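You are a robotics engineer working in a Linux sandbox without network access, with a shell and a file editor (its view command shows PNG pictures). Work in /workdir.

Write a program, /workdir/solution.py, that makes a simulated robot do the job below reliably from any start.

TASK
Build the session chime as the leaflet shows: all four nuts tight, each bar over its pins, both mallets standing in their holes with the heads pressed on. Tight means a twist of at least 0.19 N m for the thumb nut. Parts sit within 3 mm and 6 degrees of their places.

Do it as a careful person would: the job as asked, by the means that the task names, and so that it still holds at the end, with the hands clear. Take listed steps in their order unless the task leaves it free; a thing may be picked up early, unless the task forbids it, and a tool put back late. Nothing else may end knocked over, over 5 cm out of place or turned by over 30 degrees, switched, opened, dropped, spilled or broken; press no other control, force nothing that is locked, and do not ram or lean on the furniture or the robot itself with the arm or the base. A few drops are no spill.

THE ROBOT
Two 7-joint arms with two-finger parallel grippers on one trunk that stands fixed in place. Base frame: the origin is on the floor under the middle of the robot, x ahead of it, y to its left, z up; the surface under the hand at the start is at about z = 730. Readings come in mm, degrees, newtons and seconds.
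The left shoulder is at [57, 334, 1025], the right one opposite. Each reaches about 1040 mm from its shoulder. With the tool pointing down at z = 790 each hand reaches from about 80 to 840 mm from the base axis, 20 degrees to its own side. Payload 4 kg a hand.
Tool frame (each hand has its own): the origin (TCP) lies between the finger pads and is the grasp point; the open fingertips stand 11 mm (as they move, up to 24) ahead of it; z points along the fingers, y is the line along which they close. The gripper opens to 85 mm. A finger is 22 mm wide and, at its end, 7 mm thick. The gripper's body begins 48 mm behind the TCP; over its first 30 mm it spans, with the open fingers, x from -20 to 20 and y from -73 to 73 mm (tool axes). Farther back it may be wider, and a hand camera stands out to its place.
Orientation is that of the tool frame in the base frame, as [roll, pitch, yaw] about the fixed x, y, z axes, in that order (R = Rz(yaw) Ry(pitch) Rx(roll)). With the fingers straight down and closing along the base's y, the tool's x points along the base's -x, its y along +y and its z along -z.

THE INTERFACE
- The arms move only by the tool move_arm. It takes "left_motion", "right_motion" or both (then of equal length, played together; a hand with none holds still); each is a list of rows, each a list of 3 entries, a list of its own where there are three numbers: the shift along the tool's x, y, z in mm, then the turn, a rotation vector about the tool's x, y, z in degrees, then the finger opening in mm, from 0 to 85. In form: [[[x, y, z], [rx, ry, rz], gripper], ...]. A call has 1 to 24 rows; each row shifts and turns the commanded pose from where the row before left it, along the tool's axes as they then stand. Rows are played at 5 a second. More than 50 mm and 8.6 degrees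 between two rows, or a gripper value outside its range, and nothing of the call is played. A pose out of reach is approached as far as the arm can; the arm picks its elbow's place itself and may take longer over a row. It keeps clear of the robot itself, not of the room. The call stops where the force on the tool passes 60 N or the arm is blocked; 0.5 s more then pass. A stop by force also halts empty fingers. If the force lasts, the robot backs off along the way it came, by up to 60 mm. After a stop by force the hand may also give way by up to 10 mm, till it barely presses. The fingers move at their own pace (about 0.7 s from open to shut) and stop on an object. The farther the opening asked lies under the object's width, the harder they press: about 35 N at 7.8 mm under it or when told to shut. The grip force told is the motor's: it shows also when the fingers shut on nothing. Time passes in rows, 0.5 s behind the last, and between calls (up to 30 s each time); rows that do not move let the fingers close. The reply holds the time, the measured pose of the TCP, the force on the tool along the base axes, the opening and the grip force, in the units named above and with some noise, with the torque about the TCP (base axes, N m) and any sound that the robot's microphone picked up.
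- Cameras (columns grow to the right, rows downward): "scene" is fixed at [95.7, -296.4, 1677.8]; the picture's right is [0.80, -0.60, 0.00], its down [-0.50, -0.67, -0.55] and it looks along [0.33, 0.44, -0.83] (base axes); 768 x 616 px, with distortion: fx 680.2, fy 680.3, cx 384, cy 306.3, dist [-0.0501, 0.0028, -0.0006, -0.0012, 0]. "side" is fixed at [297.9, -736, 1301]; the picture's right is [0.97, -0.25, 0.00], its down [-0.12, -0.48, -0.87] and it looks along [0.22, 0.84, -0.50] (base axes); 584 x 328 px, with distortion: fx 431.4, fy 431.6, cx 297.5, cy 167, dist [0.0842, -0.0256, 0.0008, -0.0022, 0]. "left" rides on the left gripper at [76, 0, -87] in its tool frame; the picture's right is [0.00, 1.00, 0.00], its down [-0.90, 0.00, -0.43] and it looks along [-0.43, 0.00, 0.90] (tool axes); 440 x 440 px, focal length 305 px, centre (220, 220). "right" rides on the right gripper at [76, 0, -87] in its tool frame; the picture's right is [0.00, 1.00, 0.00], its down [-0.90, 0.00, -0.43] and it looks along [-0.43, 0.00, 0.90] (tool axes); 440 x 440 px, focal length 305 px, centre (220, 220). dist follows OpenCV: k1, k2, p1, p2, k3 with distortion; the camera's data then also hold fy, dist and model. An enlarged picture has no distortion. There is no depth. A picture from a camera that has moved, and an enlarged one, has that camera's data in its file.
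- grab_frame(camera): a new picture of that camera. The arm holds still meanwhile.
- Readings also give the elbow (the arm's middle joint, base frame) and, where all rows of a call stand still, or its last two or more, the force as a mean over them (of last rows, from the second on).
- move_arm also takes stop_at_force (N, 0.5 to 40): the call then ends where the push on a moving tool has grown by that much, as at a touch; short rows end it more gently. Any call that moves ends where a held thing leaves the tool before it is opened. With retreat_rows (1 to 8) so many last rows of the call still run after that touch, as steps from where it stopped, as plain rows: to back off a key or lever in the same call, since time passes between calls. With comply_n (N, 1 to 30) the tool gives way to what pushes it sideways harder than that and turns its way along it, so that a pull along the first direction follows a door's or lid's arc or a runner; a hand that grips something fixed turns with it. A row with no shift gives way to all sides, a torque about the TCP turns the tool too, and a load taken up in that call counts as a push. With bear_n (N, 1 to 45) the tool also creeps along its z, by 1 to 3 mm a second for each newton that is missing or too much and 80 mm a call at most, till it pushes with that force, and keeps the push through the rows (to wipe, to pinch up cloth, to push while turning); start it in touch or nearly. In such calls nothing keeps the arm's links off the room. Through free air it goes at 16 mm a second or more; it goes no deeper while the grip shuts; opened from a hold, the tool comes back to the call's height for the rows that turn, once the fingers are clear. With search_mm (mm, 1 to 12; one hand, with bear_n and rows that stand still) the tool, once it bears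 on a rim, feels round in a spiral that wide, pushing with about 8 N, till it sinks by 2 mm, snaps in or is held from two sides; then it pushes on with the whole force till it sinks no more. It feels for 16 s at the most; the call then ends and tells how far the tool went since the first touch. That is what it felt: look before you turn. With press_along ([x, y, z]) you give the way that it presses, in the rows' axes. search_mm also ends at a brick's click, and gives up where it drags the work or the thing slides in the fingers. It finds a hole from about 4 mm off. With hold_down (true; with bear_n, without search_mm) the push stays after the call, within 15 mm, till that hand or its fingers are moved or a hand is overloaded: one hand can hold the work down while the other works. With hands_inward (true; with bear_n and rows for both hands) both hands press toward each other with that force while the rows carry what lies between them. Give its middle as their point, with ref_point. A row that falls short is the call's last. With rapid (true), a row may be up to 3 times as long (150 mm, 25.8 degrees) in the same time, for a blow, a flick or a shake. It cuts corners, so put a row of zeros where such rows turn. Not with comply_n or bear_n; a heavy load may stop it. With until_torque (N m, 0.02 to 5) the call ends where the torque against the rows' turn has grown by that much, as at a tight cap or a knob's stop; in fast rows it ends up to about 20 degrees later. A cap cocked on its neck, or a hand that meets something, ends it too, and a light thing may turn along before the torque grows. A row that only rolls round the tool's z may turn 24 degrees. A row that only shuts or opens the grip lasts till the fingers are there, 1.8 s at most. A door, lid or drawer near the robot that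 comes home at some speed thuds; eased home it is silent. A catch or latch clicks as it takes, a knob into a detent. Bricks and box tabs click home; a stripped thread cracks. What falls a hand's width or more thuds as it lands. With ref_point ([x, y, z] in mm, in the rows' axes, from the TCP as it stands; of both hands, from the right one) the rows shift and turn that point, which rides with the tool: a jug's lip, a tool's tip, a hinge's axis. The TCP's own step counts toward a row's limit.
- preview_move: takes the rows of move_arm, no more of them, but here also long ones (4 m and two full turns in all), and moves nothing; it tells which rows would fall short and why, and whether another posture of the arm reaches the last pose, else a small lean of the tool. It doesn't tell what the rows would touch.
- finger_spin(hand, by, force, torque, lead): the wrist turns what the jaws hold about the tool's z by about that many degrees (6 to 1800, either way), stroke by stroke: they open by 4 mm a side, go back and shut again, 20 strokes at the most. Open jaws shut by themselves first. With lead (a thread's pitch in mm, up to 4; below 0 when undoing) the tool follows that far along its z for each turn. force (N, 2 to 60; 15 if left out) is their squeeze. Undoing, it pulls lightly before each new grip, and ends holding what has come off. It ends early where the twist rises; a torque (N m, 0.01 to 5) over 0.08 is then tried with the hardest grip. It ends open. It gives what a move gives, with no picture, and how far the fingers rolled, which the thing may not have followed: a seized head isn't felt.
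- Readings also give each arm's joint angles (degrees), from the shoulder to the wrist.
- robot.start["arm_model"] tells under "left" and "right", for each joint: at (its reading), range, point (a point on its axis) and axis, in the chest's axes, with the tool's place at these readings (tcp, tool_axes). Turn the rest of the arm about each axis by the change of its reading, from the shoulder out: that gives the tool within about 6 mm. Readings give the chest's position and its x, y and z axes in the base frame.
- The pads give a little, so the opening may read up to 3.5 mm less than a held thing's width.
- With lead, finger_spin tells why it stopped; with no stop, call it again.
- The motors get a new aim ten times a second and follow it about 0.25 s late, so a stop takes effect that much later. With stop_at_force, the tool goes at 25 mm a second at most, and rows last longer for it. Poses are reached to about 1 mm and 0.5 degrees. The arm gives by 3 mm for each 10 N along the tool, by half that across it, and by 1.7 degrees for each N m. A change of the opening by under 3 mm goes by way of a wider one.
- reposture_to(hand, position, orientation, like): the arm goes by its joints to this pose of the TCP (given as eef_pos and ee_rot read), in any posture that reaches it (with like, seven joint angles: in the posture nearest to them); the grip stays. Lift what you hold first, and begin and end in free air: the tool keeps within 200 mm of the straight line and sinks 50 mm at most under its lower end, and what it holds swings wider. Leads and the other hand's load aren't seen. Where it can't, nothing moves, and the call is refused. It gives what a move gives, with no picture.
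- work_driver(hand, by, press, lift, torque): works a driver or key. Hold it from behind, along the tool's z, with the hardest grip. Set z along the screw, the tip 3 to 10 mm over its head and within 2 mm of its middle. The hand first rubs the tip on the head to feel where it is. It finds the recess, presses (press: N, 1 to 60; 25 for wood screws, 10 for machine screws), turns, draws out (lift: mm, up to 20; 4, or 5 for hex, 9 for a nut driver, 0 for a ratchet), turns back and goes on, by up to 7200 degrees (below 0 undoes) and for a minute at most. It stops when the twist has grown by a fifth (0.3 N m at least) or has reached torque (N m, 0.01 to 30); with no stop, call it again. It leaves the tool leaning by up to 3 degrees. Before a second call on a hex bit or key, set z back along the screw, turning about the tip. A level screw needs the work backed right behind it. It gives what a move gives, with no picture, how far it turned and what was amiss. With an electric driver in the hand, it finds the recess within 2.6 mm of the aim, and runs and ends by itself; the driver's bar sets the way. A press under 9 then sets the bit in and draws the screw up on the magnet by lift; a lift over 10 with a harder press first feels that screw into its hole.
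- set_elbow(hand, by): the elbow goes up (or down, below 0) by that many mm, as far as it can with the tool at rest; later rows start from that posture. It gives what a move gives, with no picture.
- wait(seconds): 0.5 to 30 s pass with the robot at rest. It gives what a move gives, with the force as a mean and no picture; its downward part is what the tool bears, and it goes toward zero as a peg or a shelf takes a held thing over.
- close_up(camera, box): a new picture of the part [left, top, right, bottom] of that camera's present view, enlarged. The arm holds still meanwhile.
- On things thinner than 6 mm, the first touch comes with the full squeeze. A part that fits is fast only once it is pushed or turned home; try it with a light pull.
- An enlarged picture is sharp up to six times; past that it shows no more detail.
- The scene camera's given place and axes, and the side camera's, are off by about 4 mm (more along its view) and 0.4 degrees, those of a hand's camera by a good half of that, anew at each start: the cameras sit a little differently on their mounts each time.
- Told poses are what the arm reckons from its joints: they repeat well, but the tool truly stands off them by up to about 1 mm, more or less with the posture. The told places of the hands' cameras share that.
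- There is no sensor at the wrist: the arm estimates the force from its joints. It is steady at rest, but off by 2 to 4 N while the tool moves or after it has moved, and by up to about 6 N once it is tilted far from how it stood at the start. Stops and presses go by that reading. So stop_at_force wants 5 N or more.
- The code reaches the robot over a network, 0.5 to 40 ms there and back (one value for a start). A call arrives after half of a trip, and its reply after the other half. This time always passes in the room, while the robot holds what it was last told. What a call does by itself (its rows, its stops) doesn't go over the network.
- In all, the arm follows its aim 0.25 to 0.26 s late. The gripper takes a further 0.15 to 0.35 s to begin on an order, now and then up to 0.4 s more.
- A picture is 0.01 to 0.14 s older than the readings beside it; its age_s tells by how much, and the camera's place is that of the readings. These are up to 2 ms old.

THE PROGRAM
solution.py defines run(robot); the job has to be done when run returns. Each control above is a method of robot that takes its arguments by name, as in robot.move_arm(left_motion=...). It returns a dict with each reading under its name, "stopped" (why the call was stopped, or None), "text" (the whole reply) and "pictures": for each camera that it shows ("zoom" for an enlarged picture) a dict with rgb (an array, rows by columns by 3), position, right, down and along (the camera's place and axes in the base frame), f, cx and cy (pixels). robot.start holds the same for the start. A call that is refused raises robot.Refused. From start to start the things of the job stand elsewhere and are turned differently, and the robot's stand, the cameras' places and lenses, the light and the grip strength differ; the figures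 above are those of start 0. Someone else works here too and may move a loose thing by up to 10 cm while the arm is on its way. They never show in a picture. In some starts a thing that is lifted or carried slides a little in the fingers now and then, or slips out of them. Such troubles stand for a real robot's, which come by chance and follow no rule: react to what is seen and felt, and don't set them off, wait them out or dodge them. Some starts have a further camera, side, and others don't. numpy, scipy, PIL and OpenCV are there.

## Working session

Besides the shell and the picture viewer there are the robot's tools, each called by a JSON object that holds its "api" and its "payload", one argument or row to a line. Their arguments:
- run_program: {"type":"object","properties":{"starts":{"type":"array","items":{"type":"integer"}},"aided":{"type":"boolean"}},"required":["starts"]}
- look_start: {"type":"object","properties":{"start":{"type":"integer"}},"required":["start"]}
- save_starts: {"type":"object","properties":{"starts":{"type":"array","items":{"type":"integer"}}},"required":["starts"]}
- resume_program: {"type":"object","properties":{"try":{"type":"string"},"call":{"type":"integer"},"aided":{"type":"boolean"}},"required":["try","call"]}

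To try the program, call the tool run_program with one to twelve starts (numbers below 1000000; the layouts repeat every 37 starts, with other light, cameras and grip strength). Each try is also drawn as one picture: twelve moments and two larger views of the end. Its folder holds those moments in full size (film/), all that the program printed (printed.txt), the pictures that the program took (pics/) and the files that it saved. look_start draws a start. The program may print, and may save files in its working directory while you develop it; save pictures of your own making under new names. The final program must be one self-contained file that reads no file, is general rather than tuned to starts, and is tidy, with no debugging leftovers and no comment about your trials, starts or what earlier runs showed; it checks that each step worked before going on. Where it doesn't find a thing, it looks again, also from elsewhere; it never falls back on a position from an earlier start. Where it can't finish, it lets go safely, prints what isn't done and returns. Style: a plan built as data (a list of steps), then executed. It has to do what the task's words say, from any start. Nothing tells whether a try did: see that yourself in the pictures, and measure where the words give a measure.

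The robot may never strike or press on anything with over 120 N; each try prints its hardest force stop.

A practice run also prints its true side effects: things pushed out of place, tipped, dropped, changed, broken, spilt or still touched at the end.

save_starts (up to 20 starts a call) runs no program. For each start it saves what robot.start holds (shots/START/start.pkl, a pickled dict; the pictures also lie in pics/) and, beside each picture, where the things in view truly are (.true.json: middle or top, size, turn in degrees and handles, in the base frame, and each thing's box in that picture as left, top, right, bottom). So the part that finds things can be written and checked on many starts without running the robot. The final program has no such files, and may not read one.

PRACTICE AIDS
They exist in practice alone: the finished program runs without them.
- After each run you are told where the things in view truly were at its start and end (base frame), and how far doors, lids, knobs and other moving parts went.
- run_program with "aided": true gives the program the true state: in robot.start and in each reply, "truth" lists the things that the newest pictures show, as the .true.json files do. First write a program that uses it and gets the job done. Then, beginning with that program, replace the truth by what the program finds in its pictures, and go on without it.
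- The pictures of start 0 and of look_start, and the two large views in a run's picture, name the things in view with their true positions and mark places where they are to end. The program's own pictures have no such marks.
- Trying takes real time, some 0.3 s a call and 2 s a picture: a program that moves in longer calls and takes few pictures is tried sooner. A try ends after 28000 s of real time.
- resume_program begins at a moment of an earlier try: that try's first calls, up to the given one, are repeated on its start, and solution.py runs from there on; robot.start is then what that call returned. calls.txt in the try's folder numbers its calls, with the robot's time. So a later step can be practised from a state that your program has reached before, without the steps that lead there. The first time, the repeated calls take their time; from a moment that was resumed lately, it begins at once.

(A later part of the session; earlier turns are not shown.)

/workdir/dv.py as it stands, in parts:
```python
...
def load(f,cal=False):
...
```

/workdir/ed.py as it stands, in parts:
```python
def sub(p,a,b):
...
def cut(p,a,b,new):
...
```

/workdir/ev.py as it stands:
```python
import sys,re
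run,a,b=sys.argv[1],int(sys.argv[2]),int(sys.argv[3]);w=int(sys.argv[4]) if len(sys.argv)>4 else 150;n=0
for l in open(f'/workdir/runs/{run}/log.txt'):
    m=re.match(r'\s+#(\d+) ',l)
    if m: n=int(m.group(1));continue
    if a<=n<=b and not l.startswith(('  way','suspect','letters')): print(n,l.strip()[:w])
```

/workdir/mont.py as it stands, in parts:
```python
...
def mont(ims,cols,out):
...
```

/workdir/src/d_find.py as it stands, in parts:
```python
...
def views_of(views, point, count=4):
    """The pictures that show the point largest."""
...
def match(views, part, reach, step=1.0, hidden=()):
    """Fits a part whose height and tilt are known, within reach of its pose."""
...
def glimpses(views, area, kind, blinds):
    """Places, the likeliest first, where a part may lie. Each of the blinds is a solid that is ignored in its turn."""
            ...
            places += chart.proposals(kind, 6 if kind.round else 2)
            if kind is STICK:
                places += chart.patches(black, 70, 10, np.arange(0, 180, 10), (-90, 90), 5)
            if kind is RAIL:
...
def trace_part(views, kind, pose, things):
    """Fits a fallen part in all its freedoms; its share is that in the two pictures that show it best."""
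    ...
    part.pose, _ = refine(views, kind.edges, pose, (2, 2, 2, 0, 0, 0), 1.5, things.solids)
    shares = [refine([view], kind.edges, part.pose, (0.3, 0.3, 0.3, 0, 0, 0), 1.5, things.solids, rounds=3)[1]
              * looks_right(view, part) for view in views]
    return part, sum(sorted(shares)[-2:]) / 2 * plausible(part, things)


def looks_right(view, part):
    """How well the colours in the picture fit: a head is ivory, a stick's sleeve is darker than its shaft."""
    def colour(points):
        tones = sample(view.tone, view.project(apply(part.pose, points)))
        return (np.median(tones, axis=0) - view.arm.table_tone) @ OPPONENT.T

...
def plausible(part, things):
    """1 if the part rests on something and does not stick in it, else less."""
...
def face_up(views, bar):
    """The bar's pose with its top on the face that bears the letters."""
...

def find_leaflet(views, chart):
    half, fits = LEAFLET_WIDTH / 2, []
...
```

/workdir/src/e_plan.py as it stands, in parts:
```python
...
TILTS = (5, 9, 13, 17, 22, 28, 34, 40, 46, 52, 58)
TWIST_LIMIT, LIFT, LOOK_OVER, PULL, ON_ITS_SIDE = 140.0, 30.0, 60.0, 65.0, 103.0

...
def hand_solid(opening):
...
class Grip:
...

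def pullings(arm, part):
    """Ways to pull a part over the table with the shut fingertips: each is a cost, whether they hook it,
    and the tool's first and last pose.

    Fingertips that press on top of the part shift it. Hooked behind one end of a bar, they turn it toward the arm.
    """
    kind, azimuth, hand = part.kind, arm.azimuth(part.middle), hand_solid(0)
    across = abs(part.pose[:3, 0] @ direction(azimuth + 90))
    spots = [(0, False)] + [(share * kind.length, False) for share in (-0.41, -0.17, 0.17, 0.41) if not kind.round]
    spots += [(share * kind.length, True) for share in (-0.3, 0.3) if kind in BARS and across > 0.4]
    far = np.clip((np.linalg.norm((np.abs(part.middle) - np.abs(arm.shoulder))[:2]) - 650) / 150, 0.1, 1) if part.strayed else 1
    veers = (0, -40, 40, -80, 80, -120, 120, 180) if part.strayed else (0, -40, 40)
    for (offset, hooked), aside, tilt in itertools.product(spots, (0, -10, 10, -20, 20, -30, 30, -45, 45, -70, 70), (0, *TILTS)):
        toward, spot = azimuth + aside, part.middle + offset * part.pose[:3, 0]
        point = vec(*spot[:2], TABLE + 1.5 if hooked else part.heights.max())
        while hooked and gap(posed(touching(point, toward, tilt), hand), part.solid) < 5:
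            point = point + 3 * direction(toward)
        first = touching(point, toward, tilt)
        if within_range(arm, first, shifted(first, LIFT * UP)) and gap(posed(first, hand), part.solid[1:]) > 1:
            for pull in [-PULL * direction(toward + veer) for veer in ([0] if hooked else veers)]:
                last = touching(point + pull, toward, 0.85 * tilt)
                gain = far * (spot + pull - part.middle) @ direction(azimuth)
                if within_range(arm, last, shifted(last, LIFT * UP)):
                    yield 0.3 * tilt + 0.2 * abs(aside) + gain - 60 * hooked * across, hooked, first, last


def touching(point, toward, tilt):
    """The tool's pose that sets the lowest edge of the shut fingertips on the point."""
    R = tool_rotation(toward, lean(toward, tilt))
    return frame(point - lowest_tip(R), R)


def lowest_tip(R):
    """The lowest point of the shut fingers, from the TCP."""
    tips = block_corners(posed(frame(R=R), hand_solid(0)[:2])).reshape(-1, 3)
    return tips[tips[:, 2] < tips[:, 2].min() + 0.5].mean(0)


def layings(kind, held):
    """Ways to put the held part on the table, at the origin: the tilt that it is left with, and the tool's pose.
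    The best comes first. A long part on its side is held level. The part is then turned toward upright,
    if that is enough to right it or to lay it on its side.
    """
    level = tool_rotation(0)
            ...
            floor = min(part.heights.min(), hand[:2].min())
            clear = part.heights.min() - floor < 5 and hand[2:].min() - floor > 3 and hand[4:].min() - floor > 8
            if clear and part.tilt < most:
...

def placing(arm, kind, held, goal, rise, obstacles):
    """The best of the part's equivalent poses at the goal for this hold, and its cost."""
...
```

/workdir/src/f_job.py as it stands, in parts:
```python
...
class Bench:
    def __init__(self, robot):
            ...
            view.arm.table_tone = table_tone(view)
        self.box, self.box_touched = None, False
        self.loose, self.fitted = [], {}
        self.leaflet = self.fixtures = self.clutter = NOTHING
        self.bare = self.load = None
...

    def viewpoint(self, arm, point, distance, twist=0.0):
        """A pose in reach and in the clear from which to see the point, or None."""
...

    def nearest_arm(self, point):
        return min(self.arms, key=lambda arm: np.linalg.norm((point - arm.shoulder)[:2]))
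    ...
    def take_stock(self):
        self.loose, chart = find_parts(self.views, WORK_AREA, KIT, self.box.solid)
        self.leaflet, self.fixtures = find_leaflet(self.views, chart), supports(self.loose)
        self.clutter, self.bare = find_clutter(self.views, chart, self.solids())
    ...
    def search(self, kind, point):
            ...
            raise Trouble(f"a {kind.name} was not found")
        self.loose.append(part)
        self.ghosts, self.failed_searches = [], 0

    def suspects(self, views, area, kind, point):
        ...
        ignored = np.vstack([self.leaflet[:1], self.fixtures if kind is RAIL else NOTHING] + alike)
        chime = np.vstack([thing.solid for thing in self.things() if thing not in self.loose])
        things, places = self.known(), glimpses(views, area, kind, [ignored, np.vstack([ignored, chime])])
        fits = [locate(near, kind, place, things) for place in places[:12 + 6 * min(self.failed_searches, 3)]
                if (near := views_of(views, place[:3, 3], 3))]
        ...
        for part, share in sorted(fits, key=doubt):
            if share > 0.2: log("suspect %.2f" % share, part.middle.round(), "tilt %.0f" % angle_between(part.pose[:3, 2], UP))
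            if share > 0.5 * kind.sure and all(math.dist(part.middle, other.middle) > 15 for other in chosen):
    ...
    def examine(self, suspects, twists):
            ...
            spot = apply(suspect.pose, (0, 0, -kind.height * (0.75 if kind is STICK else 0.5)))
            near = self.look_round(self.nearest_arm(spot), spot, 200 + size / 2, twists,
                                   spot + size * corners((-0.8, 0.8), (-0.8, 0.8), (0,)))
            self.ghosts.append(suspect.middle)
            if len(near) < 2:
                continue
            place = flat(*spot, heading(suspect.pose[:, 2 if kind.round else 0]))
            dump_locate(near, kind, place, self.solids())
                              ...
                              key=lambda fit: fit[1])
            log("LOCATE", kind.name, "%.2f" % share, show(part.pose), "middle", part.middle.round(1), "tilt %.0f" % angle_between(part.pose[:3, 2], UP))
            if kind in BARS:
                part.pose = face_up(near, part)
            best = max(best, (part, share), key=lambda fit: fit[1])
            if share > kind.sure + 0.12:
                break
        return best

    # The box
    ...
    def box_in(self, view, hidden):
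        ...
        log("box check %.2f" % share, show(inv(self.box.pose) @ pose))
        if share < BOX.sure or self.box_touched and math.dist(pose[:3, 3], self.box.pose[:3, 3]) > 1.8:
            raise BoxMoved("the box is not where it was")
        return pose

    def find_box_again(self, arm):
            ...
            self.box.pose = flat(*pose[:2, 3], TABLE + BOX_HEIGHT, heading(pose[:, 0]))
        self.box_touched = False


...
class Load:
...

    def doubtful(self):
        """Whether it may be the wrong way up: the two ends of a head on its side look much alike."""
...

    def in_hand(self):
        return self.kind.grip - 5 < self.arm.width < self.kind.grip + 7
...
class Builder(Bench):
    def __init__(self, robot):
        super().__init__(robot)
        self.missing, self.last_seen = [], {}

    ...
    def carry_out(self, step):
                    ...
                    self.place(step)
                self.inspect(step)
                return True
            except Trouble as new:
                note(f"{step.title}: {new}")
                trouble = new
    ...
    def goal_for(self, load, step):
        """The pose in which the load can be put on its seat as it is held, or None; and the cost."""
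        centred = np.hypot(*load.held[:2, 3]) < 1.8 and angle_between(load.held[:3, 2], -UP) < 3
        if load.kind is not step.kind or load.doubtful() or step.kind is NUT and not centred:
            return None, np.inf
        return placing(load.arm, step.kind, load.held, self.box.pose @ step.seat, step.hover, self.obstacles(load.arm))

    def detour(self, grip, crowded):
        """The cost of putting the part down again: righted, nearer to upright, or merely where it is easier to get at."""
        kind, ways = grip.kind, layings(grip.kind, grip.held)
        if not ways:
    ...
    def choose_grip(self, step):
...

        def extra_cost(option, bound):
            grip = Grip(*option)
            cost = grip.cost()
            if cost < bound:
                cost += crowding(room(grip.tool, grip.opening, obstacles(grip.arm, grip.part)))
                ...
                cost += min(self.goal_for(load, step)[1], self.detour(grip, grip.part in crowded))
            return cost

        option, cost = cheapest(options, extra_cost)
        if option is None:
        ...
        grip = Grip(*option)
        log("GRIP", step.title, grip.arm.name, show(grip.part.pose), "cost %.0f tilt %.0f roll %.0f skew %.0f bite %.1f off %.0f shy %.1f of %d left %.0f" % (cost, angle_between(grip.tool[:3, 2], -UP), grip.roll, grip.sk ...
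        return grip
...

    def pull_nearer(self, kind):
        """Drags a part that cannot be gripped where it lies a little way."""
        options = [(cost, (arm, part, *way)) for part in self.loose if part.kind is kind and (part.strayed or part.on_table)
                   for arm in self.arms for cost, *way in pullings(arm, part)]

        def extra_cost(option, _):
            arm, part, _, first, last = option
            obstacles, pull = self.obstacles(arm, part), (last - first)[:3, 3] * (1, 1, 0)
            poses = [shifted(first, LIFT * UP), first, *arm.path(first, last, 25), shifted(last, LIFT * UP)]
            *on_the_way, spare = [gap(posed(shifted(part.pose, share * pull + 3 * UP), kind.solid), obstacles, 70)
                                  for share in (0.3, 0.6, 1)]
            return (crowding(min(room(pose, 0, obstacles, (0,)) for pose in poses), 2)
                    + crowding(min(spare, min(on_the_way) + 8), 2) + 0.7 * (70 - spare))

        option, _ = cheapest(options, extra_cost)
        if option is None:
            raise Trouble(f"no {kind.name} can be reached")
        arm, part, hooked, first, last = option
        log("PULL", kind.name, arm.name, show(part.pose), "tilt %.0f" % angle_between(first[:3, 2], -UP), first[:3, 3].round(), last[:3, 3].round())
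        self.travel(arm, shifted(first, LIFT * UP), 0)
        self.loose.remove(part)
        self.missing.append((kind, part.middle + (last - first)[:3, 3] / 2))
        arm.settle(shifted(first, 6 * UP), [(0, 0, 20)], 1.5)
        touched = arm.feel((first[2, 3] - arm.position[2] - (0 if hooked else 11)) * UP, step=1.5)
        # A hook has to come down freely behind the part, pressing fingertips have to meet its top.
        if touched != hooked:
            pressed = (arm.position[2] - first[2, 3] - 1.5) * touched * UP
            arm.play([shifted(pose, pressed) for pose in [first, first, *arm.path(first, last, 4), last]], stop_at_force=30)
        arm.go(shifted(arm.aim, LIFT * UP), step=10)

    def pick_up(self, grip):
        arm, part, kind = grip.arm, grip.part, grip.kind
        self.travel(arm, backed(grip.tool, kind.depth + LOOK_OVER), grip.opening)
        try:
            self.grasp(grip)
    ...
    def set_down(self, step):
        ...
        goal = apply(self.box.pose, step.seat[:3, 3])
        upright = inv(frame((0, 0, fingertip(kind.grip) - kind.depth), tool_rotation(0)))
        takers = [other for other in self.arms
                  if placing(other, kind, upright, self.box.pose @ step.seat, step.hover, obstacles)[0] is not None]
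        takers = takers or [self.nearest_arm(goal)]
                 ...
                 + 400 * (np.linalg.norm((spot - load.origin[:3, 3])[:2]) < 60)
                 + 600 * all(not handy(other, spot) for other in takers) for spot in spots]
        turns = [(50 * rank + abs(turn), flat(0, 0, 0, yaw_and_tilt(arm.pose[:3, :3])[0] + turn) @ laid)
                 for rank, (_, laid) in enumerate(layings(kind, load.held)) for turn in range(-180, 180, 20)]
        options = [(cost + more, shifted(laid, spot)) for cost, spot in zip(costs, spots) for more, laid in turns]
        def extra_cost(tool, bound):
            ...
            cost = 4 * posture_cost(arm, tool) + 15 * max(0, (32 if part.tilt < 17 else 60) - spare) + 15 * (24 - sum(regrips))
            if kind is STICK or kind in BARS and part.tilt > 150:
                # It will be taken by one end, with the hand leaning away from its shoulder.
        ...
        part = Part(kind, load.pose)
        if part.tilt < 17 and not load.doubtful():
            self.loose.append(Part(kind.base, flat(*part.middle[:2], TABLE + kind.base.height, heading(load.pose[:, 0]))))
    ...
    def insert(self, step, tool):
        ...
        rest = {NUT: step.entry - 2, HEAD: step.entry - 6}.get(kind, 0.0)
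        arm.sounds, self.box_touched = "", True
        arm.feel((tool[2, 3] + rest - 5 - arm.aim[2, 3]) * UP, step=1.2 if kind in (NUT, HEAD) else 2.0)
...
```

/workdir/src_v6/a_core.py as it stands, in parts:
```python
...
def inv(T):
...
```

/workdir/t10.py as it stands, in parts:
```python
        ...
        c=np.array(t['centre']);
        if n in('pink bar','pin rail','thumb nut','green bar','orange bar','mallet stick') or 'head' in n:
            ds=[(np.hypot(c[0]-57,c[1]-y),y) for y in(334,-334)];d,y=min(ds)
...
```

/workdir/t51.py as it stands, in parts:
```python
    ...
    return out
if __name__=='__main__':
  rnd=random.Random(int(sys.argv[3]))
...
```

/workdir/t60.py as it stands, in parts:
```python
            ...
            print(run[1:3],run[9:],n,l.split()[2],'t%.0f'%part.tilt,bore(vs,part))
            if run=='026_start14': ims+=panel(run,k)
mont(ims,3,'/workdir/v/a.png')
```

```bash
cd /workdir; cat > t62.py <<'E'
from t19 import *
b=state('026_start3');fs=sorted(glob.glob('/workdir/runs/026_start3/v*_round.pkl'))
fs=[f for f in fs if 690<int(f[-14:-10])<706]
print([f[-14:-10] for f in fs]);print(show(b.leaflet[0,:3][:,None]*0+np.eye(4)[:3,:1]*0+np.eye(4)[:3]) if 0 else '',block_corners(b.leaflet).round().astype(int)[:,[0,2,3,7]].tolist())
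mont([over(view(b,f),[]) for f in fs[:3]],3,'/workdir/v/a.png')
E
python3 t62.py
```

```text
['0697', '0699', '0701', '0703']
 [[[881, -88, 735], [877, 332, 735], [1027, 334, 995], [1031, 334, 992]], [[881, -88, 731], [877, 332, 731], [877, 332, 741], [1077, 334, 741]]]
```

View /workdir/v/a.png

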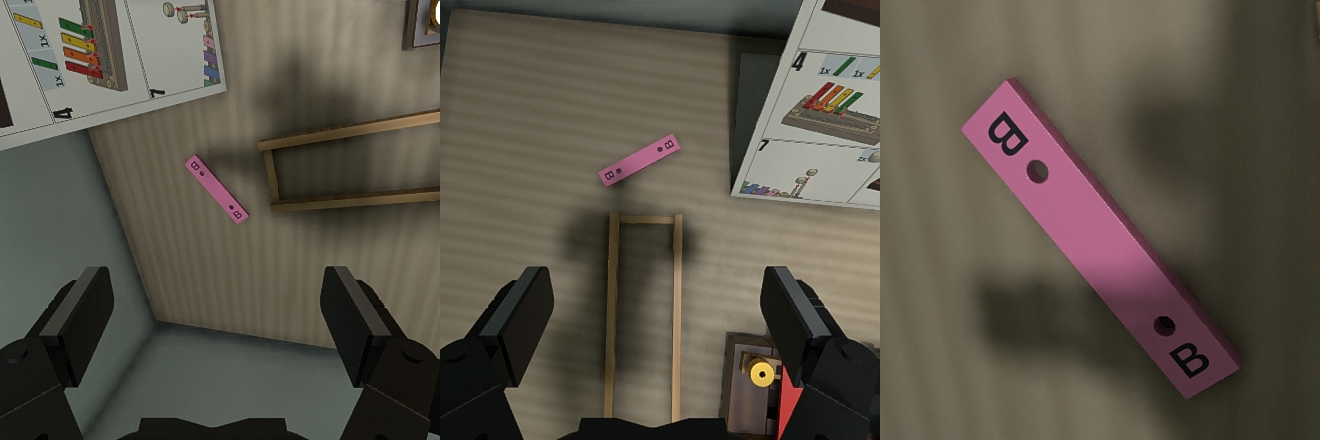

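```bash
cd /workdir; cat > t63.py <<'E'
from t51 import *
import re
def case(run,n,title):
    """builder with the steps before title fitted, and the part as last located by call n"""
    b=state(run);plan=make_plan(b.box.pose);step=[s for s in plan if s.title==title][0];k=0
    for l in open(f'/workdir/runs/{run}/log.txt'):
        m=re.match(r'\s+#(\d+) ',l)
        if m:k=int(m.group(1))
        if k<=n and l.startswith('LOCATE '+step.kind.name) and float(l.split('(')[0].split()[-1])>step.kind.sure: p,r=eval(l[l.index('(['):l.index('])')+2])
    for st in plan[:plan.index(step)]: b.fitted[st.title]=st.kind,st.seat
    done={s.kind for s in plan[:plan.index(step)+1]}
    b.loose=[q for q in b.loose if q.kind not in done];part=Part(step.kind,frame(p,rot(r)),True);b.loose.append(part)
    return b,step,part
def pull(b,kind):
    L=[];t18.log=lambda *a:L.append(a)
    def travel(*a): raise Stop()
    b.travel=travel
    try: b.pull_nearer(kind)
    except Stop: return L[-1][2:]
    except Trouble as e: return e
CASES=[('026_start3',652,'pink bar'),('026_start2',532,'mallet stick 2'),('026_start3',479,'thumb nut 4'),('026_start14',711,'mallet stick 2'),('026_start54',332,'thumb nut 4'),('026_start4',254,'thumb nut 4'),('026_start44',635,'mallet head 2'),('026_start3',551,'yellow bar')]
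if __name__=='__main__':
  for i in map(int,sys.argv[1:]):
    b,step,p=case(*CASES[i]);t=time.time()
    print(CASES[i],p.middle.round(),'tilt %.0f'%p.tilt,'gap %.0f'%gap(p.solid,b.solids(p),99),'clutter %.0f'%gap(p.solid,b.clutter,99),len(list(pullings(b.nearest_arm(p.middle),p))))
    r=chain(b,step,p);print('   ',r,'%.0fs'%(time.time()-t))
    if r==['NOGRIP']: print('   ',pull(b,step.kind),'%.0fs'%(time.time()-t))
E
python3 t63.py 0 1 2 3 4 5 6 7; python3 ev.py 026_start3 236 479 130 | grep "LOCATE\|GRIP\|SET\|DROP"; python3 ev.py 026_start4 100 254 130 | grep "LOCATE\|GRIP\|SET\|DROP"
```

```text
('026_start3', 652, 'pink bar') [945. 402. 733.] tilt 0 gap 17 clutter 99 549
    ['NOGRIP'] 1s
    ('left', ([945.3, 401.6, 735.8], [0.4, 0.0, 123.5]), 'tilt 34', array([917., 437., 762.]), array([882., 491., 762.])) 3s
('026_start2', 532, 'mallet stick 2') [ 873. -123.  736.] tilt 89 gap -1 clutter 99 179
    ['NOGRIP'] 0s
    no stick can be reached 1s
('026_start3', 479, 'thumb nut 4') [456. -47. 742.] tilt 90 gap 62 clutter 99 511
    ['l c-30 t28', 'set t60 left 3 m16', 'r c9 t0', 'place t0 m16'] 7s
('026_start14', 711, 'mallet stick 2') [ 568. -303.  750.] tilt 104 gap -3 clutter 99 578
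    ['r c53 t0', 'set t14 left 90 m16', 'r c55 t0', 'set t0 left 90 m16', 'r c55 t0', 'set t0 left 90 m16', 'r c55 t0', 'set t0 left 90 m16'] 14s
('026_start54', 332, 'thumb nut 4') [645. -25. 743.] tilt 90 gap 58 clutter 99 749
    ['r c-28 t28', 'set t53 left 9 m16', 'r c7 t0', 'place t0 m16'] 5s
('026_start4', 254, 'thumb nut 4') [604. 296. 738.] tilt 93 gap -7 clutter 99 590
    ['NOGRIP'] 1s
    no nut can be reached 2s
('026_start44', 635, 'mallet head 2') [ 523. -190.  779.] tilt 43 gap -9 clutter 99 596
    ['NOGRIP'] 1s
    no head can be reached 4s
('026_start3', 551, 'yellow bar') [636. 200. 782.] tilt 1 gap -1 clutter 99 3497
    ['NOGRIP'] 3s
    no yellow bar can be reached 14s
236 SET DOWN ([552.0, -120.0, 745.0], [-0.0, 0.0, 11.6]) left 0 tool 5
239 DROP nut [286.5, 21.7, 149.9]
256 LOCATE nut 0.27 ([672.2, -340.4, 750.7], [-30.7, 43.2, 67.0]) middle [ 670.3 -345.8  745.8] tilt 50
264 LOCATE nut 0.39 ([662.9, -325.7, 747.3], [-91.1, 52.3, 90.6]) middle [ 666.7 -332.2  747.3] tilt 90
297 LOCATE nut 0.25 ([748.9, -327.0, 754.0], [47.4, 30.4, -108.6]) middle [ 751.3 -322.   748.9] tilt 48
307 LOCATE nut 0.53 ([564.8, 374.8, 737.7], [126.6, 5.9, -122.7]) middle [572.3 375.4 737.9] tilt 92
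307 GRIP thumb nut 2 right ([839.2, -108.8, 745.1], [-0.0, 0.0, 0.0]) cost 65 tilt 17 roll 0 skew 0 bite 10.0 off 0 shy 0.0 of 9826 le
322 SET DOWN ([552.0, -120.0, 745.0], [-0.0, -0.0, 16.2]) left 0 tool 17
328 GRIP thumb nut 2 left ([552.2, -120.1, 745.0], [0.0, 0.0, 16.2]) cost 15 tilt 0 roll 0 skew 0 bite 10.0 off 0 shy 0.0 of 12924 lef
350 GRIP thumb nut 3 right ([548.5, 232.3, 729.9], [0.0, -180.0, 0.0]) cost 75 tilt 34 roll 0 skew 0 bite 8.0 off 0 shy 0.0 of 9264 le
368 SET DOWN ([453.5, 223.1, 745.1], [-55.6, -78.5, -54.0]) left 91 tool 55
371 DROP nut [-99.0, -129.5, 28.5]
390 LOCATE nut 0.92 ([529.6, 237.8, 729.7], [-0.0, 180.0, -0.0]) middle [529.6 237.8 737.2] tilt 180
390 GRIP thumb nut 3 left ([529.6, 237.8, 729.7], [-0.0, 180.0, -0.0]) cost 49 tilt 40 roll 0 skew 0 bite 7.6 off 0 shy 0.0 of 9432 le
406 SET DOWN ([451.0, -53.6, 743.6], [38.0, -84.8, 37.0]) left 91 tool 49
431 LOCATE nut 0.88 ([451.0, -53.0, 741.6], [99.0, 43.8, -99.2]) middle [456.1 -47.5 741.6] tilt 90
431 GRIP thumb nut 3 left ([451.0, -53.0, 741.6], [99.0, 43.8, -99.2]) cost -32 tilt 28 roll 0 skew 0 bite 10.0 off 0 shy 0.0 of 2766 
447 SET DOWN ([431.7, -144.3, 745.7], [3.4, 1.6, -130.8]) left 3 tool 60
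454 GRIP thumb nut 3 right ([432.5, -144.3, 745.0], [-0.0, -0.0, -130.9]) cost 8 tilt 0 roll 0 skew 0 bite 10.0 off 0 shy 0.0 of 4450 
479 GRIP red bar left ([656.1, 418.2, 749.6], [0.0, -0.0, 95.2]) cost 15 tilt 0 roll 0 skew 0 bite 6.0 off 0 shy 0.0 of 1300 left 0
107 DROP nut [128.0, -27.9, 60.6]
124 LOCATE nut 0.51 ([346.8, 7.3, 794.3], [-21.9, 38.8, 35.3]) middle [343.3   3.4 788.9] tilt 44
132 LOCATE nut 0.00 ([339.6, -0.8, 758.0], [-0.0, -174.7, 16.9]) middle [3.402e+02 6.000e-01 7.654e+02] tilt 168
140 LOCATE nut 0.21 ([596.9, 260.1, 739.9], [-5.5, 103.3, 3.7]) middle [589.7 259.4 741.7] tilt 103
169 LOCATE nut 0.52 ([346.5, 7.2, 795.0], [-13.7, 43.2, 63.3]) middle [343.3   3.3 789.5] tilt 43
177 LOCATE nut 0.67 ([596.3, 295.2, 737.6], [128.0, 7.5, -120.9]) middle [603.8 296.  738. ] tilt 93
177 GRIP thumb nut 1 right ([547.7, -150.0, 745.2], [-0.0, -0.0, 0.0]) cost 10 tilt 0 roll 0 skew 0 bite 10.0 off 0 shy 0.0 of 9973 le
203 GRIP thumb nut 2 right ([589.9, -198.5, 745.2], [0.0, 0.0, 0.0]) cost 8 tilt 0 roll 0 skew 0 bite 10.0 off 0 shy 0.0 of 6441 left 
228 GRIP thumb nut 3 right ([486.2, -268.6, 745.1], [-0.0, 0.0, 0.0]) cost 9 tilt 0 roll 0 skew 0 bite 10.0 off 0 shy 0.0 of 3505 left
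254 GRIP red bar left ([695.8, 251.7, 750.1], [0.0, -0.0, 95.9]) cost 19 tilt 0 roll 0 skew 0 bite 6.0 off 0 shy 0.0 of 1500 left 0
```

```bash
cd /workdir; cat > t64.py <<'E'
from t55 import *
b,vs=overview('026_start3',239)
ims=[over(v,[(NUT.edges,flat(757,-182,745))],gain=1.3) for v in vs]
ims+=[cv2.resize(i,(440,440)) for i in (panel('026_start3',307)[0],panel('026_start4',177)[0],panel('026_start4',177)[1])]
mont(ims,3,'/workdir/v/a.png')
E
python3 t64.py; awk '/^DROP nut \[286/{f=1} f&&/^suspect/' runs/026_start3/log.txt | head -8
```

```text
suspect 0.97 [ 758. -182.  737.] tilt 0
suspect 0.97 [ 758. -182.  737.] tilt 0
suspect 0.97 [ 758. -182.  737.] tilt 0
suspect 0.97 [ 758. -182.  737.] tilt 0
suspect 0.53 [ 664. -353.  747.] tilt 27
suspect 0.47 [ 662. -339.  738.] tilt 0
suspect 0.31 [ 712. -401.  737.] tilt 0
suspect 0.31 [ 711. -400.  735.] tilt 180
```

View /workdir/v/a.png

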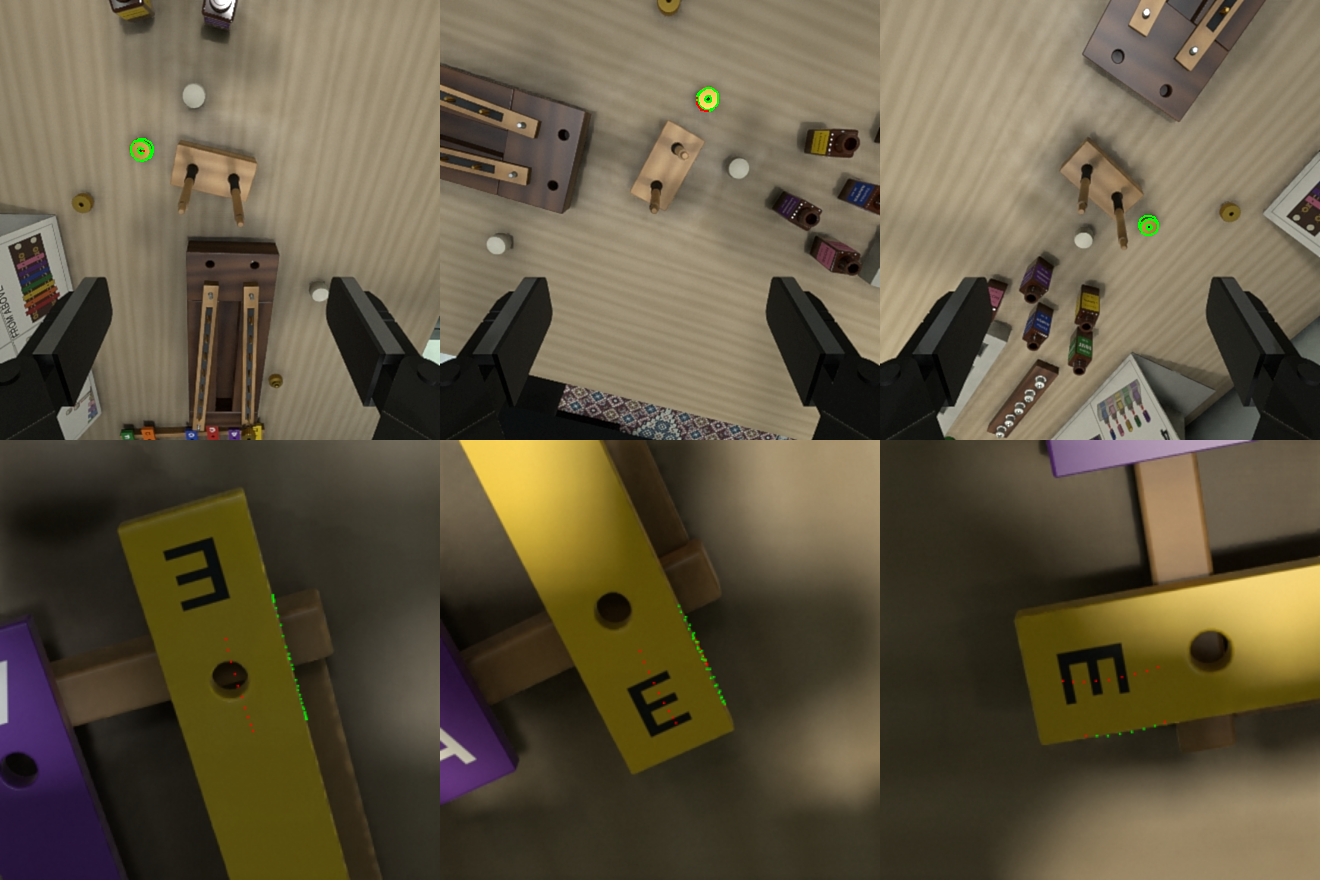

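```bash
cd /workdir; cat > /tmp/e2.py <<'E'
import sys; sys.path.insert(0,'/workdir')
from ed import *
F,D,E='f_job.py','d_find.py','e_plan.py'
# ---- finding
sub(D,'''    shares = [refine([view], kind.edges, part.pose, (0.3, 0.3, 0.3, 0, 0, 0), 1.5, things.solids, rounds=3)[1]
              * looks_right(view, part) for view in views]
    return part, sum(sorted(shares)[-2:]) / 2 * plausible(part, things)
''','''    shares = [refine([view], kind.edges, part.pose, (0.3, 0.3, 0.3, 0, 0, 0), 1.5, things.solids, rounds=3)[1]
              * looks_right(view, part) * min(1, exposure(view, part, things.solids) / 0.55) for view in views]
    return part, sum(sorted(shares)[-2:]) / 2 * plausible(part, things)


def exposure(view, part, solids):
    """The share of the part's edges in the picture that the solids leave in sight."""
    shown, every = (visible_edges(view, part.kind.edges, part.pose, hidden)[0][:, 7].sum() for hidden in (solids, ()))
    return shown / max(every, 1)
''')
sub(D,'''def find_leaflet(''','''def bore_down(views, head):
    """The head's pose with its underside at the end that shows the dark bore."""
    evidence = 0.0
    for view, side in itertools.product(views, (1, -1)):
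        facing = side * unit(view.camera[:3, 3] - head.middle) @ head.pose[:3, 2]
        circles = [view.project(apply(head.pose, ring(0, 0, min(side, 0) * HEAD_HEIGHT, radius)[:, :3])) for radius in (1.5, 6.2)]
        if facing > 0.35 and view.sees(circles[1]).all():
            inner, outer = (np.median(sample(view.tone, circle).mean(1)) for circle in circles)
            log("letters bore", side, "%.2f %.2f" % (facing, outer - inner))
            evidence += side * facing ** 2 * np.clip(0.2 - (outer - inner), -0.3, 0.2)
    return head.pose if evidence >= 0 else head.pose @ frame((0, 0, -HEAD_HEIGHT), rot((180, 0, 0)))


def find_leaflet(''')
cut(F,'    def viewpoint(self','    def nearest_arm','''    def can_look_from(self, arm, tool):
        return arm.reaches(tool, 8) and gap(posed(tool, hand_solid(85)), self.obstacles(arm)) > 25

    def look_round(self, arm, point, distance, twists, points=None, opening=85):
        """Pictures of the point from several sides, enlarged round the points if any are given."""
        azimuth, views = arm.azimuth(point), []
        for twist in twists:
            tools = (aimed(arm, point, distance + more, azimuth + twist, lean(azimuth, tilt))
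                     for tilt, more in itertools.product((0, 10, -10, 20, -20, 30, 40, 50), (0, 60, 120)))
            views += self.look_from(arm, tools, points, opening)
        return views

    def look_along(self, arm, part, points):
        """A picture that faces one end of a round part as squarely as can be."""
        azimuth = arm.azimuth(part.middle)
        tools = [aimed(arm, part.middle, 230, azimuth + twist, lean(azimuth + toward, tilt))
                 for twist, toward, tilt in itertools.product(range(-120, 121, 30), range(0, 360, 30), (20, 35))]
        facing = lambda tool: abs(unit(arm.camera(tool)[:3, 3] - part.middle) @ part.pose[:3, 2])
        return self.look_from(arm, sorted(tools, key=facing, reverse=True), points)

    def look_from(self, arm, tools, points, opening=85):
        """A list with the picture from the first of the poses that the hand can get to, or an empty one."""
        for tool in itertools.islice((tool for tool in tools if self.can_look_from(arm, tool)), 3):
            with contextlib.suppress(NoWay):
                self.travel(arm, tool, None if self.load else opening)
                view = arm.look(points)
                dump(view, "round")
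                return [view]
        return []

''')
sub(F,'''        self.loose, self.fitted = [], {}
''','''        self.loose, self.fitted, self.homes = [], {}, []
''')
sub(F,'''        self.leaflet, self.fixtures = find_leaflet''','''        self.homes = [(part.kind, part.pose) for part in self.loose]
        self.leaflet, self.fixtures = find_leaflet''')
sub(F,'''        chime = np.vstack([thing.solid for thing in self.things() if thing not in self.loose])
        things, places = self.known(), glimpses(views, area, kind, [ignored, np.vstack([ignored, chime])])
''','''        everything = np.vstack([ignored] + [thing.solid for thing in self.things()])
        things, places = self.known(), glimpses(views, area, kind, [ignored, everything])
''')
sub(F,'''        if kind is STICK:
            # A standing''','''        # A part that slips out as it is lifted often falls back to where it was.
        fits += [trace_part(near, kind, pose, things) for home, pose in self.homes
                 if home is kind and (near := views_of(views, pose[:3, 3], 3))]
        if kind is STICK:
            # A standing''')
sub(F,'''            near = self.look_round(self.nearest_arm(spot), spot, 200 + size / 2, twists,
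                                   spot + size * corners((-0.8, 0.8), (-0.8, 0.8), (0,)))
''','''            arm, points = self.nearest_arm(spot), spot + size * corners((-0.8, 0.8), (-0.8, 0.8), (0,))
            near = self.look_round(arm, spot, 200 + size / 2, twists, points)
''')
sub(F,'''            log("LOCATE", kind.name, "%.2f" % share, show(part.pose), "middle", part.middle.round(1), "tilt %.0f" % angle_between(part.pose[:3, 2], UP))
            if kind in BARS:
                part.pose = face_up(near, part)
''','''            if kind in BARS:
                part.pose = face_up(near, part)
            if kind is HEAD and share > kind.sure:
                part.pose = bore_down(near + (self.look_along(arm, part, points) if 55 < part.tilt < 125 else []), part)
            log("LOCATE", kind.name, "%.2f" % share, show(part.pose), "middle", part.middle.round(1), "tilt %.0f" % angle_between(part.pose[:3, 2], UP))
''')
sub(F,'''        self.loose.append(part)
        self.ghosts, self.failed_searches = [], 0
''','''        self.loose.append(part)
''')
sub(F,'''                self.inspect(step)
                return True
''','''                self.inspect(step)
                self.ghosts, self.failed_searches = [], 0
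                return True
''')
sub(F,'''            self.ghosts.append(suspect.middle)
            if len(near) < 2:
                continue
''','''            if len(near) < 2:
                continue
''')
sub(F,'''            if share > kind.sure + 0.12:
                break
        return best''','''            if share > kind.sure + 0.12:
                break
            self.ghosts.append(suspect.middle)
        return best''')
# ---- box
sub(F,"self.box, self.box_touched = None, False","self.box, self.box_fresh = None, False")
sub(F,'''        if share < BOX.sure or self.box_touched and math.dist(pose[:3, 3], self.box.pose[:3, 3]) > 1.8:
            raise BoxMoved("the box is not where it was")
        return pose
''','''        if not self.box_fresh and (share < BOX.sure or math.dist(pose[:3, 3], self.box.pose[:3, 3]) > 1.8):
            raise BoxMoved("the box is not where it was")
        return pose if share > BOX.sure else self.box.pose
''')
sub(F,'''        self.box_touched = False
''','''            self.box_fresh = True
''')
sub(F,'''arm.sounds, self.box_touched = "", True''','''arm.sounds, self.box_fresh = "", False''')
# ---- holds
sub(F,'''        centred = np.hypot(*load.held[:2, 3]) < 1.8 and angle_between(load.held[:3, 2], -UP) < 3
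        if load.kind is not step.kind or load.doubtful() or step.kind is NUT and not centred:
            return None, np.inf
''','''        slant = angle_between(load.held[:3, 2], -UP)
        # A nut has to spin about the tool's axis, and the camera has to see the foot of a stick.
        awkward = {NUT: slant > 3 or np.hypot(*load.held[:2, 3]) > 1.8, STICK: slant > STICK_SLANT + 8}.get(step.kind)
        if load.kind is not step.kind or awkward:
            return None, np.inf
''')
cut(F,'    def doubtful(self)','    def in_hand','')
sub(F,"if part.tilt < 17 and not load.doubtful():","if part.tilt < 17:")
sub(E,"ON_ITS_SIDE = 140.0, 30.0, 60.0, 65.0, 103.0","ON_ITS_SIDE, STICK_SLANT = 140.0, 30.0, 60.0, 103.0, 35.0")
sub(E,"LOOK_OVER, PULL, ON","LOOK_OVER, ON")
sub(E,"def layings(kind, held):","def layings(kind, held, drop):")
sub(E,"    if that is enough to right it or to lay it on its side.\n","    if that is enough to right it or to lay it on its side. It is let go no higher than the drop.\n")
sub(E,"part.heights.min() - floor < 5 and","part.heights.min() - floor < drop and")
sub(F,"kind, ways = grip.kind, layings(grip.kind, grip.held)","kind, ways = grip.kind, layings(grip.kind, grip.held, 4)")
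sub(F,"[*layings(grip.kind, grip.held), [-1]]","[*layings(grip.kind, grip.held, 4), [-1]]")
sub(F,"enumerate(layings(kind, load.held))","enumerate(layings(kind, load.held, 5) or layings(kind, load.held, 15))")
sub(F,'''        upright = inv(frame((0, 0, fingertip(kind.grip) - kind.depth), tool_rotation(0)))
        takers = [other for other in self.arms
                  if placing(other, kind, upright, self''','''        hold = frame(R=rot((0, STICK_SLANT * (kind is STICK), 0))) @ inv(frame((0, 0, fingertip(kind.grip) - kind.depth), tool_rotation(0)))
        takers = [other for other in self.arms
                  if placing(other, kind, hold, self''')
sub(F,'''                 + 600 * all(not handy(other, spot) for other in takers) for spot in spots]''',
'''                 + 600 * (kind is not STICK and all(not handy(other, spot) for other in takers)) for spot in spots]''')
cut(F,'            if kind is STICK or kind in BARS and part.tilt > 150:','            return cost\n\n        tool, _','''            if cost < bound and (kind is STICK or kind in BARS and part.tilt > 150):
                cost += min(1000, 5 * min(end_grip_cost(other, part, obstacles) for other in takers))
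''')
sub(E,'''def placing(''','''def end_grip_cost(arm, part, obstacles):
    """What speaks against taking a lying stick or bar by its end, with the hand leaning far over along it."""
    ends = [part.pose[:3, 2]] if part.kind.round else [part.pose[:3, 0], -part.pose[:3, 0]]
    grips = [Grip(arm, part, tool_rotation(heading(-end), lean(heading(-end), TILTS[-1])), 0, 0) for end in ends]
    return min([posture_cost(arm, grip.tool) + 3 * crowding(room(backed(grip.tool, 6), 50, obstacles)) for grip in grips
                if all(within_range(arm, shifted(grip.tool, 15 * direction(way)), backed(grip.tool, 110)) for way in (0, 120, 240))]
               + [np.inf])


def placing(''')
# ---- pulls
cut(E,'def pullings(','def touching(','''def pullings(arm, part):
    """Ways to move a part over the table with the shut fingertips. Each is a cost, whether they hook it,
    the tool's first and last pose, and the pose in which it leaves the part.

    Fingertips that press on top of the part shift it. Hooked beside one end of a bar, they turn it too.
    """
    kind, azimuth, hand = part.kind, arm.azimuth(part.middle), hand_solid(0)
    far = np.clip((np.linalg.norm((np.abs(part.middle) - np.abs(arm.shoulder))[:2]) - 650) / 150, 0.1, 1)
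    awkward = lambda pose: far * (pose[:3, 3] @ direction(azimuth)
                                  + (kind in BARS) * max(25, abs(wrap(heading(pose[:, 0]) - azimuth, 180))))
    line = heading(part.pose[:, 2 if kind.round else 0])
    ways = [direction(way) for way in (*range(round(azimuth), round(azimuth) + 360, 45), line, line + 180)]
    moves = [(share * kind.length, False, way) for share in ([0] if kind.round else (0, -0.41, -0.2, 0.2, 0.41)) for way in ways]
    if kind in BARS and abs(part.pose[2, 2]) > 0.95:
        moves += [(share * kind.length, True, direction(line + way)) for share in (-0.33, 0.33) for way in (60, 90, 120, -60, -90, -120)]
    for (offset, hooked, way), aside, tilt in itertools.product(moves, (0, -10, 10, -20, 20, -30, 30, -45, 45, -70, 70), (0, *TILTS)):
        toward, spot = azimuth + aside, part.middle + offset * part.pose[:3, 0]
        first = touching(vec(*spot[:2], TABLE + 1.5 if hooked else part.heights.max()), toward, tilt)
        if not arm.reaches(first, -30 * hooked):
            continue
        while hooked and gap(posed(first, hand), part.solid) < 5:
            first = shifted(first, -3 * way)
        if within_range(arm, first, shifted(first, LIFT * UP)) and gap(posed(first, hand), part.solid[1:]) > 1:
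            for length in (65, 35):
                last = touching(first[:3, 3] + lowest_tip(first[:3, :3]) + length * way, toward, tilt * (1 + length / 430 * way @ direction(toward)))
                after = pushed(part, offset, (length - 7) * way) if hooked else shifted(part.pose, length * way)
                if within_range(arm, last, shifted(last, LIFT * UP)):
                    yield 0.3 * tilt + 0.2 * abs(aside) + awkward(after) - awkward(part.pose), hooked, first, last, after


def pushed(bar, offset, push):
    """The pose in which a fingertip leaves a bar that it has pushed at that offset from its middle."""
    spread = (0.4 * bar.kind.length) ** 2
    travel = push @ bar.pose[:3, 1] / (spread + offset ** 2)
    return bar.pose @ flat(0, travel * spread, 0, math.degrees(travel * offset))


''')
cut(F,'    def pull_nearer(self','        log("PULL"','''    def pull_nearer(self, kind):
        """Drags a part that cannot be gripped where it lies a little way."""
        parts = [part for part in self.loose if part.kind is kind]
        options = [(cost, (arm, part, *way)) for part in parts if part.strayed or part.on_table
                   for arm in self.arms for cost, *way in pullings(arm, part)]
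        obstacles, prospects = functools.lru_cache(None)(self.obstacles), {}

        def extra_cost(option, bound):
            arm, part, _, first, last, after = option
            others, moved = obstacles(arm, part), Part(kind, after, strayed=True)
            between = shifted(after, (part.middle - moved.middle) / 2)
            now, midway, spare = [gap(posed(shifted(pose, 3 * UP), kind.solid), others, 50) for pose in (part.pose, between, after)]
            if min(spare, midway + 4) < min(2, now - 1):
                return np.inf
            cost = 0.3 * (50 - spare) + 40 * sum(np.abs(after - pose).max() < 15 and after[:3, 0] @ pose[:3, 0] > 0.98
                                                 for pose in self.pulled_from)
            if cost < bound:
                poses = [shifted(first, LIFT * UP), first, *arm.path(first, last, 25), shifted(last, LIFT * UP)]
                cost += crowding(min(room(pose, 0, others, (0,)) for pose in poses), 0.5)
            if cost < bound:
                key = (arm, *np.round(moved.middle / 12), round(heading(after[:, 0]) / 8))
                if key not in prospects:
                    prospects[key] = grippable(arm, moved, others)
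                cost += 0 if prospects[key] else 45
            return cost

        option, _ = cheapest(options, extra_cost)
        if option is None:
            # What cannot be reached may have been seen wrongly, so it is looked for anew.
            self.loose = [part for part in self.loose if part not in parts]
            self.ghosts += [part.middle for part in parts]
            raise Trouble(f"no {kind.name} can be reached")
        arm, part, hooked, first, last, after = option
''')
sub(F,'''first[:3, 3].round(), last[:3, 3].round())''','''first[:3, 3].round(), last[:3, 3].round(), hooked, show(after))''')
sub(F,'''        self.travel(arm, shifted(first, LIFT * UP), 0)
        self.loose.remove(part)
        self.missing.append((kind, part.middle + (last - first)[:3, 3] / 2))
''','''        self.travel(arm, shifted(first, LIFT * UP), 0)
        self.loose.remove(part)
        self.pulled_from.append(part.pose)
        self.missing.append((kind, after[:3, 3]))
''')
sub(F,"self.missing, self.last_seen = [], {}","self.missing, self.last_seen, self.pulled_from = [], {}, []")
sub(E,'''def end_grip_cost(''','''def grippable(arm, part, obstacles):
    grips = (Grip(arm, part, *way) for _, *way in approaches(arm, part, 0))
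    return any(grip.cost() < np.inf and room(grip.tool, grip.opening, obstacles) > 1.5 for grip in grips)


def end_grip_cost(''')
sub(F,"            arm, part, _, first, last, after = option\n","            arm, part, _, first, last, after = option\n")
sub(F,'''        def extra_cost(option, bound):
            arm, part, _, first, last, after = option
''','''        def extra_cost(option, bound):
            arm, part, _, first, last, after = option
            cost = posture_cost(arm, shifted(first, LIFT * UP)) / 3
''')
sub(F,"            cost = 0.3 * (50 - spare) + 40","            cost += 0.3 * (50 - spare) + 40")
sub(F,"after[:3, 0] @ pose[:3, 0] > 0.98\n                                                 for","after[:3, 0] @ pose[:3, 0] > 0.98\n                                                  for")
E
python3 /tmp/e2.py && ./mk x_none && cat > t65.py <<'E'
from t63 import *
def pulls(b,step,p,n=7):
    for i in range(n):
        t=time.time();r=chain(b,step,p,1)
        if r!=['NOGRIP']: print('   ',r);return
        r=pull(b,step.kind)
        if not isinstance(r,tuple): print('   ',r,'%.0fs'%(time.time()-t));return
        b.pulled_from.append(p.pose);b.loose.remove(p);p=Part(p.kind,frame(r[-1][0],rot(r[-1][1])),True);b.loose.append(p)
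        print('    pull',r[0],r[2],'hook' if r[-2] else 'press',(r[4]-r[3])[:2],'->',p.middle.round(),'yaw %.0f'%heading(p.pose[:,0]),'%.0fs'%(time.time()-t),flush=True)
for a in sys.argv[1:]:
    if a[0]=='c': b,step,p=case(*CASES[int(a[1:])])
    else:
        b=state(RUNS[int(a)]);plan=make_plan(b.box.pose);step=plan[12]
        for st in plan[:12]: b.fitted[st.title]=st.kind,st.seat
        p=[q for q in b.loose if q.kind is step.kind][0];b.loose=[q for q in b.loose if q.kind in (STICK,HEAD,step.kind)]
    print(a,p.kind.name,p.middle.round(),'yaw %.0f'%heading(p.pose[:,0]),flush=True);pulls(b,step,p)
E
(timeout 550 python3 t65.py 3 c0 7 8 > /tmp/a.txt 2>&1 &) ; timeout 550 python3 t65.py c1 c7 17 9 10 5; cat /tmp/a.txt
```

```text
c1 stick [ 873. -123.  736.] yaw 98
    no stick can be reached 1s
c7 yellow bar [636. 200. 782.] yaw -0
    pull left tilt 0 press [-65.   0.] -> [571. 201. 782.] yaw -0 13s
    ['l c-64 t28', 'place t28 m16']
17 pink bar [947. 246. 733.] yaw 50
    pull left tilt 34 press [-63.   6.] -> [882. 252. 733.] yaw 50 4s
    ['l c-16 t28', 'set t28 left 0 m16']
9 pink bar [911. 291. 733.] yaw 119
    ['l c57 t34', 'place t34 m16']
10 pink bar [809. 288. 733.] yaw 59
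    ['l c36 t13', 'place t13 m16']
5 pink bar [828. 329. 733.] yaw 127
    ['l c36 t22', 'place t22 m16']
3 pink bar [1002.  411.  733.] yaw 68
    pull left tilt 46 press [-62.  -6.] -> [937. 406. 733.] yaw 68 5s
    pull left tilt 34 press [-26.  22.] -> [910. 428. 733.] yaw 68 7s
    ['l c4 t40', 'set t34 left 6 m16']
c0 pink bar [945. 402. 733.] yaw 124
    pull left tilt 40 hook [-28. -20.] -> [931. 392. 733.] yaw 142 7s
    ['l c-43 t28', 'place t28 m16']
7 pink bar [868. 179. 733.] yaw 174
```

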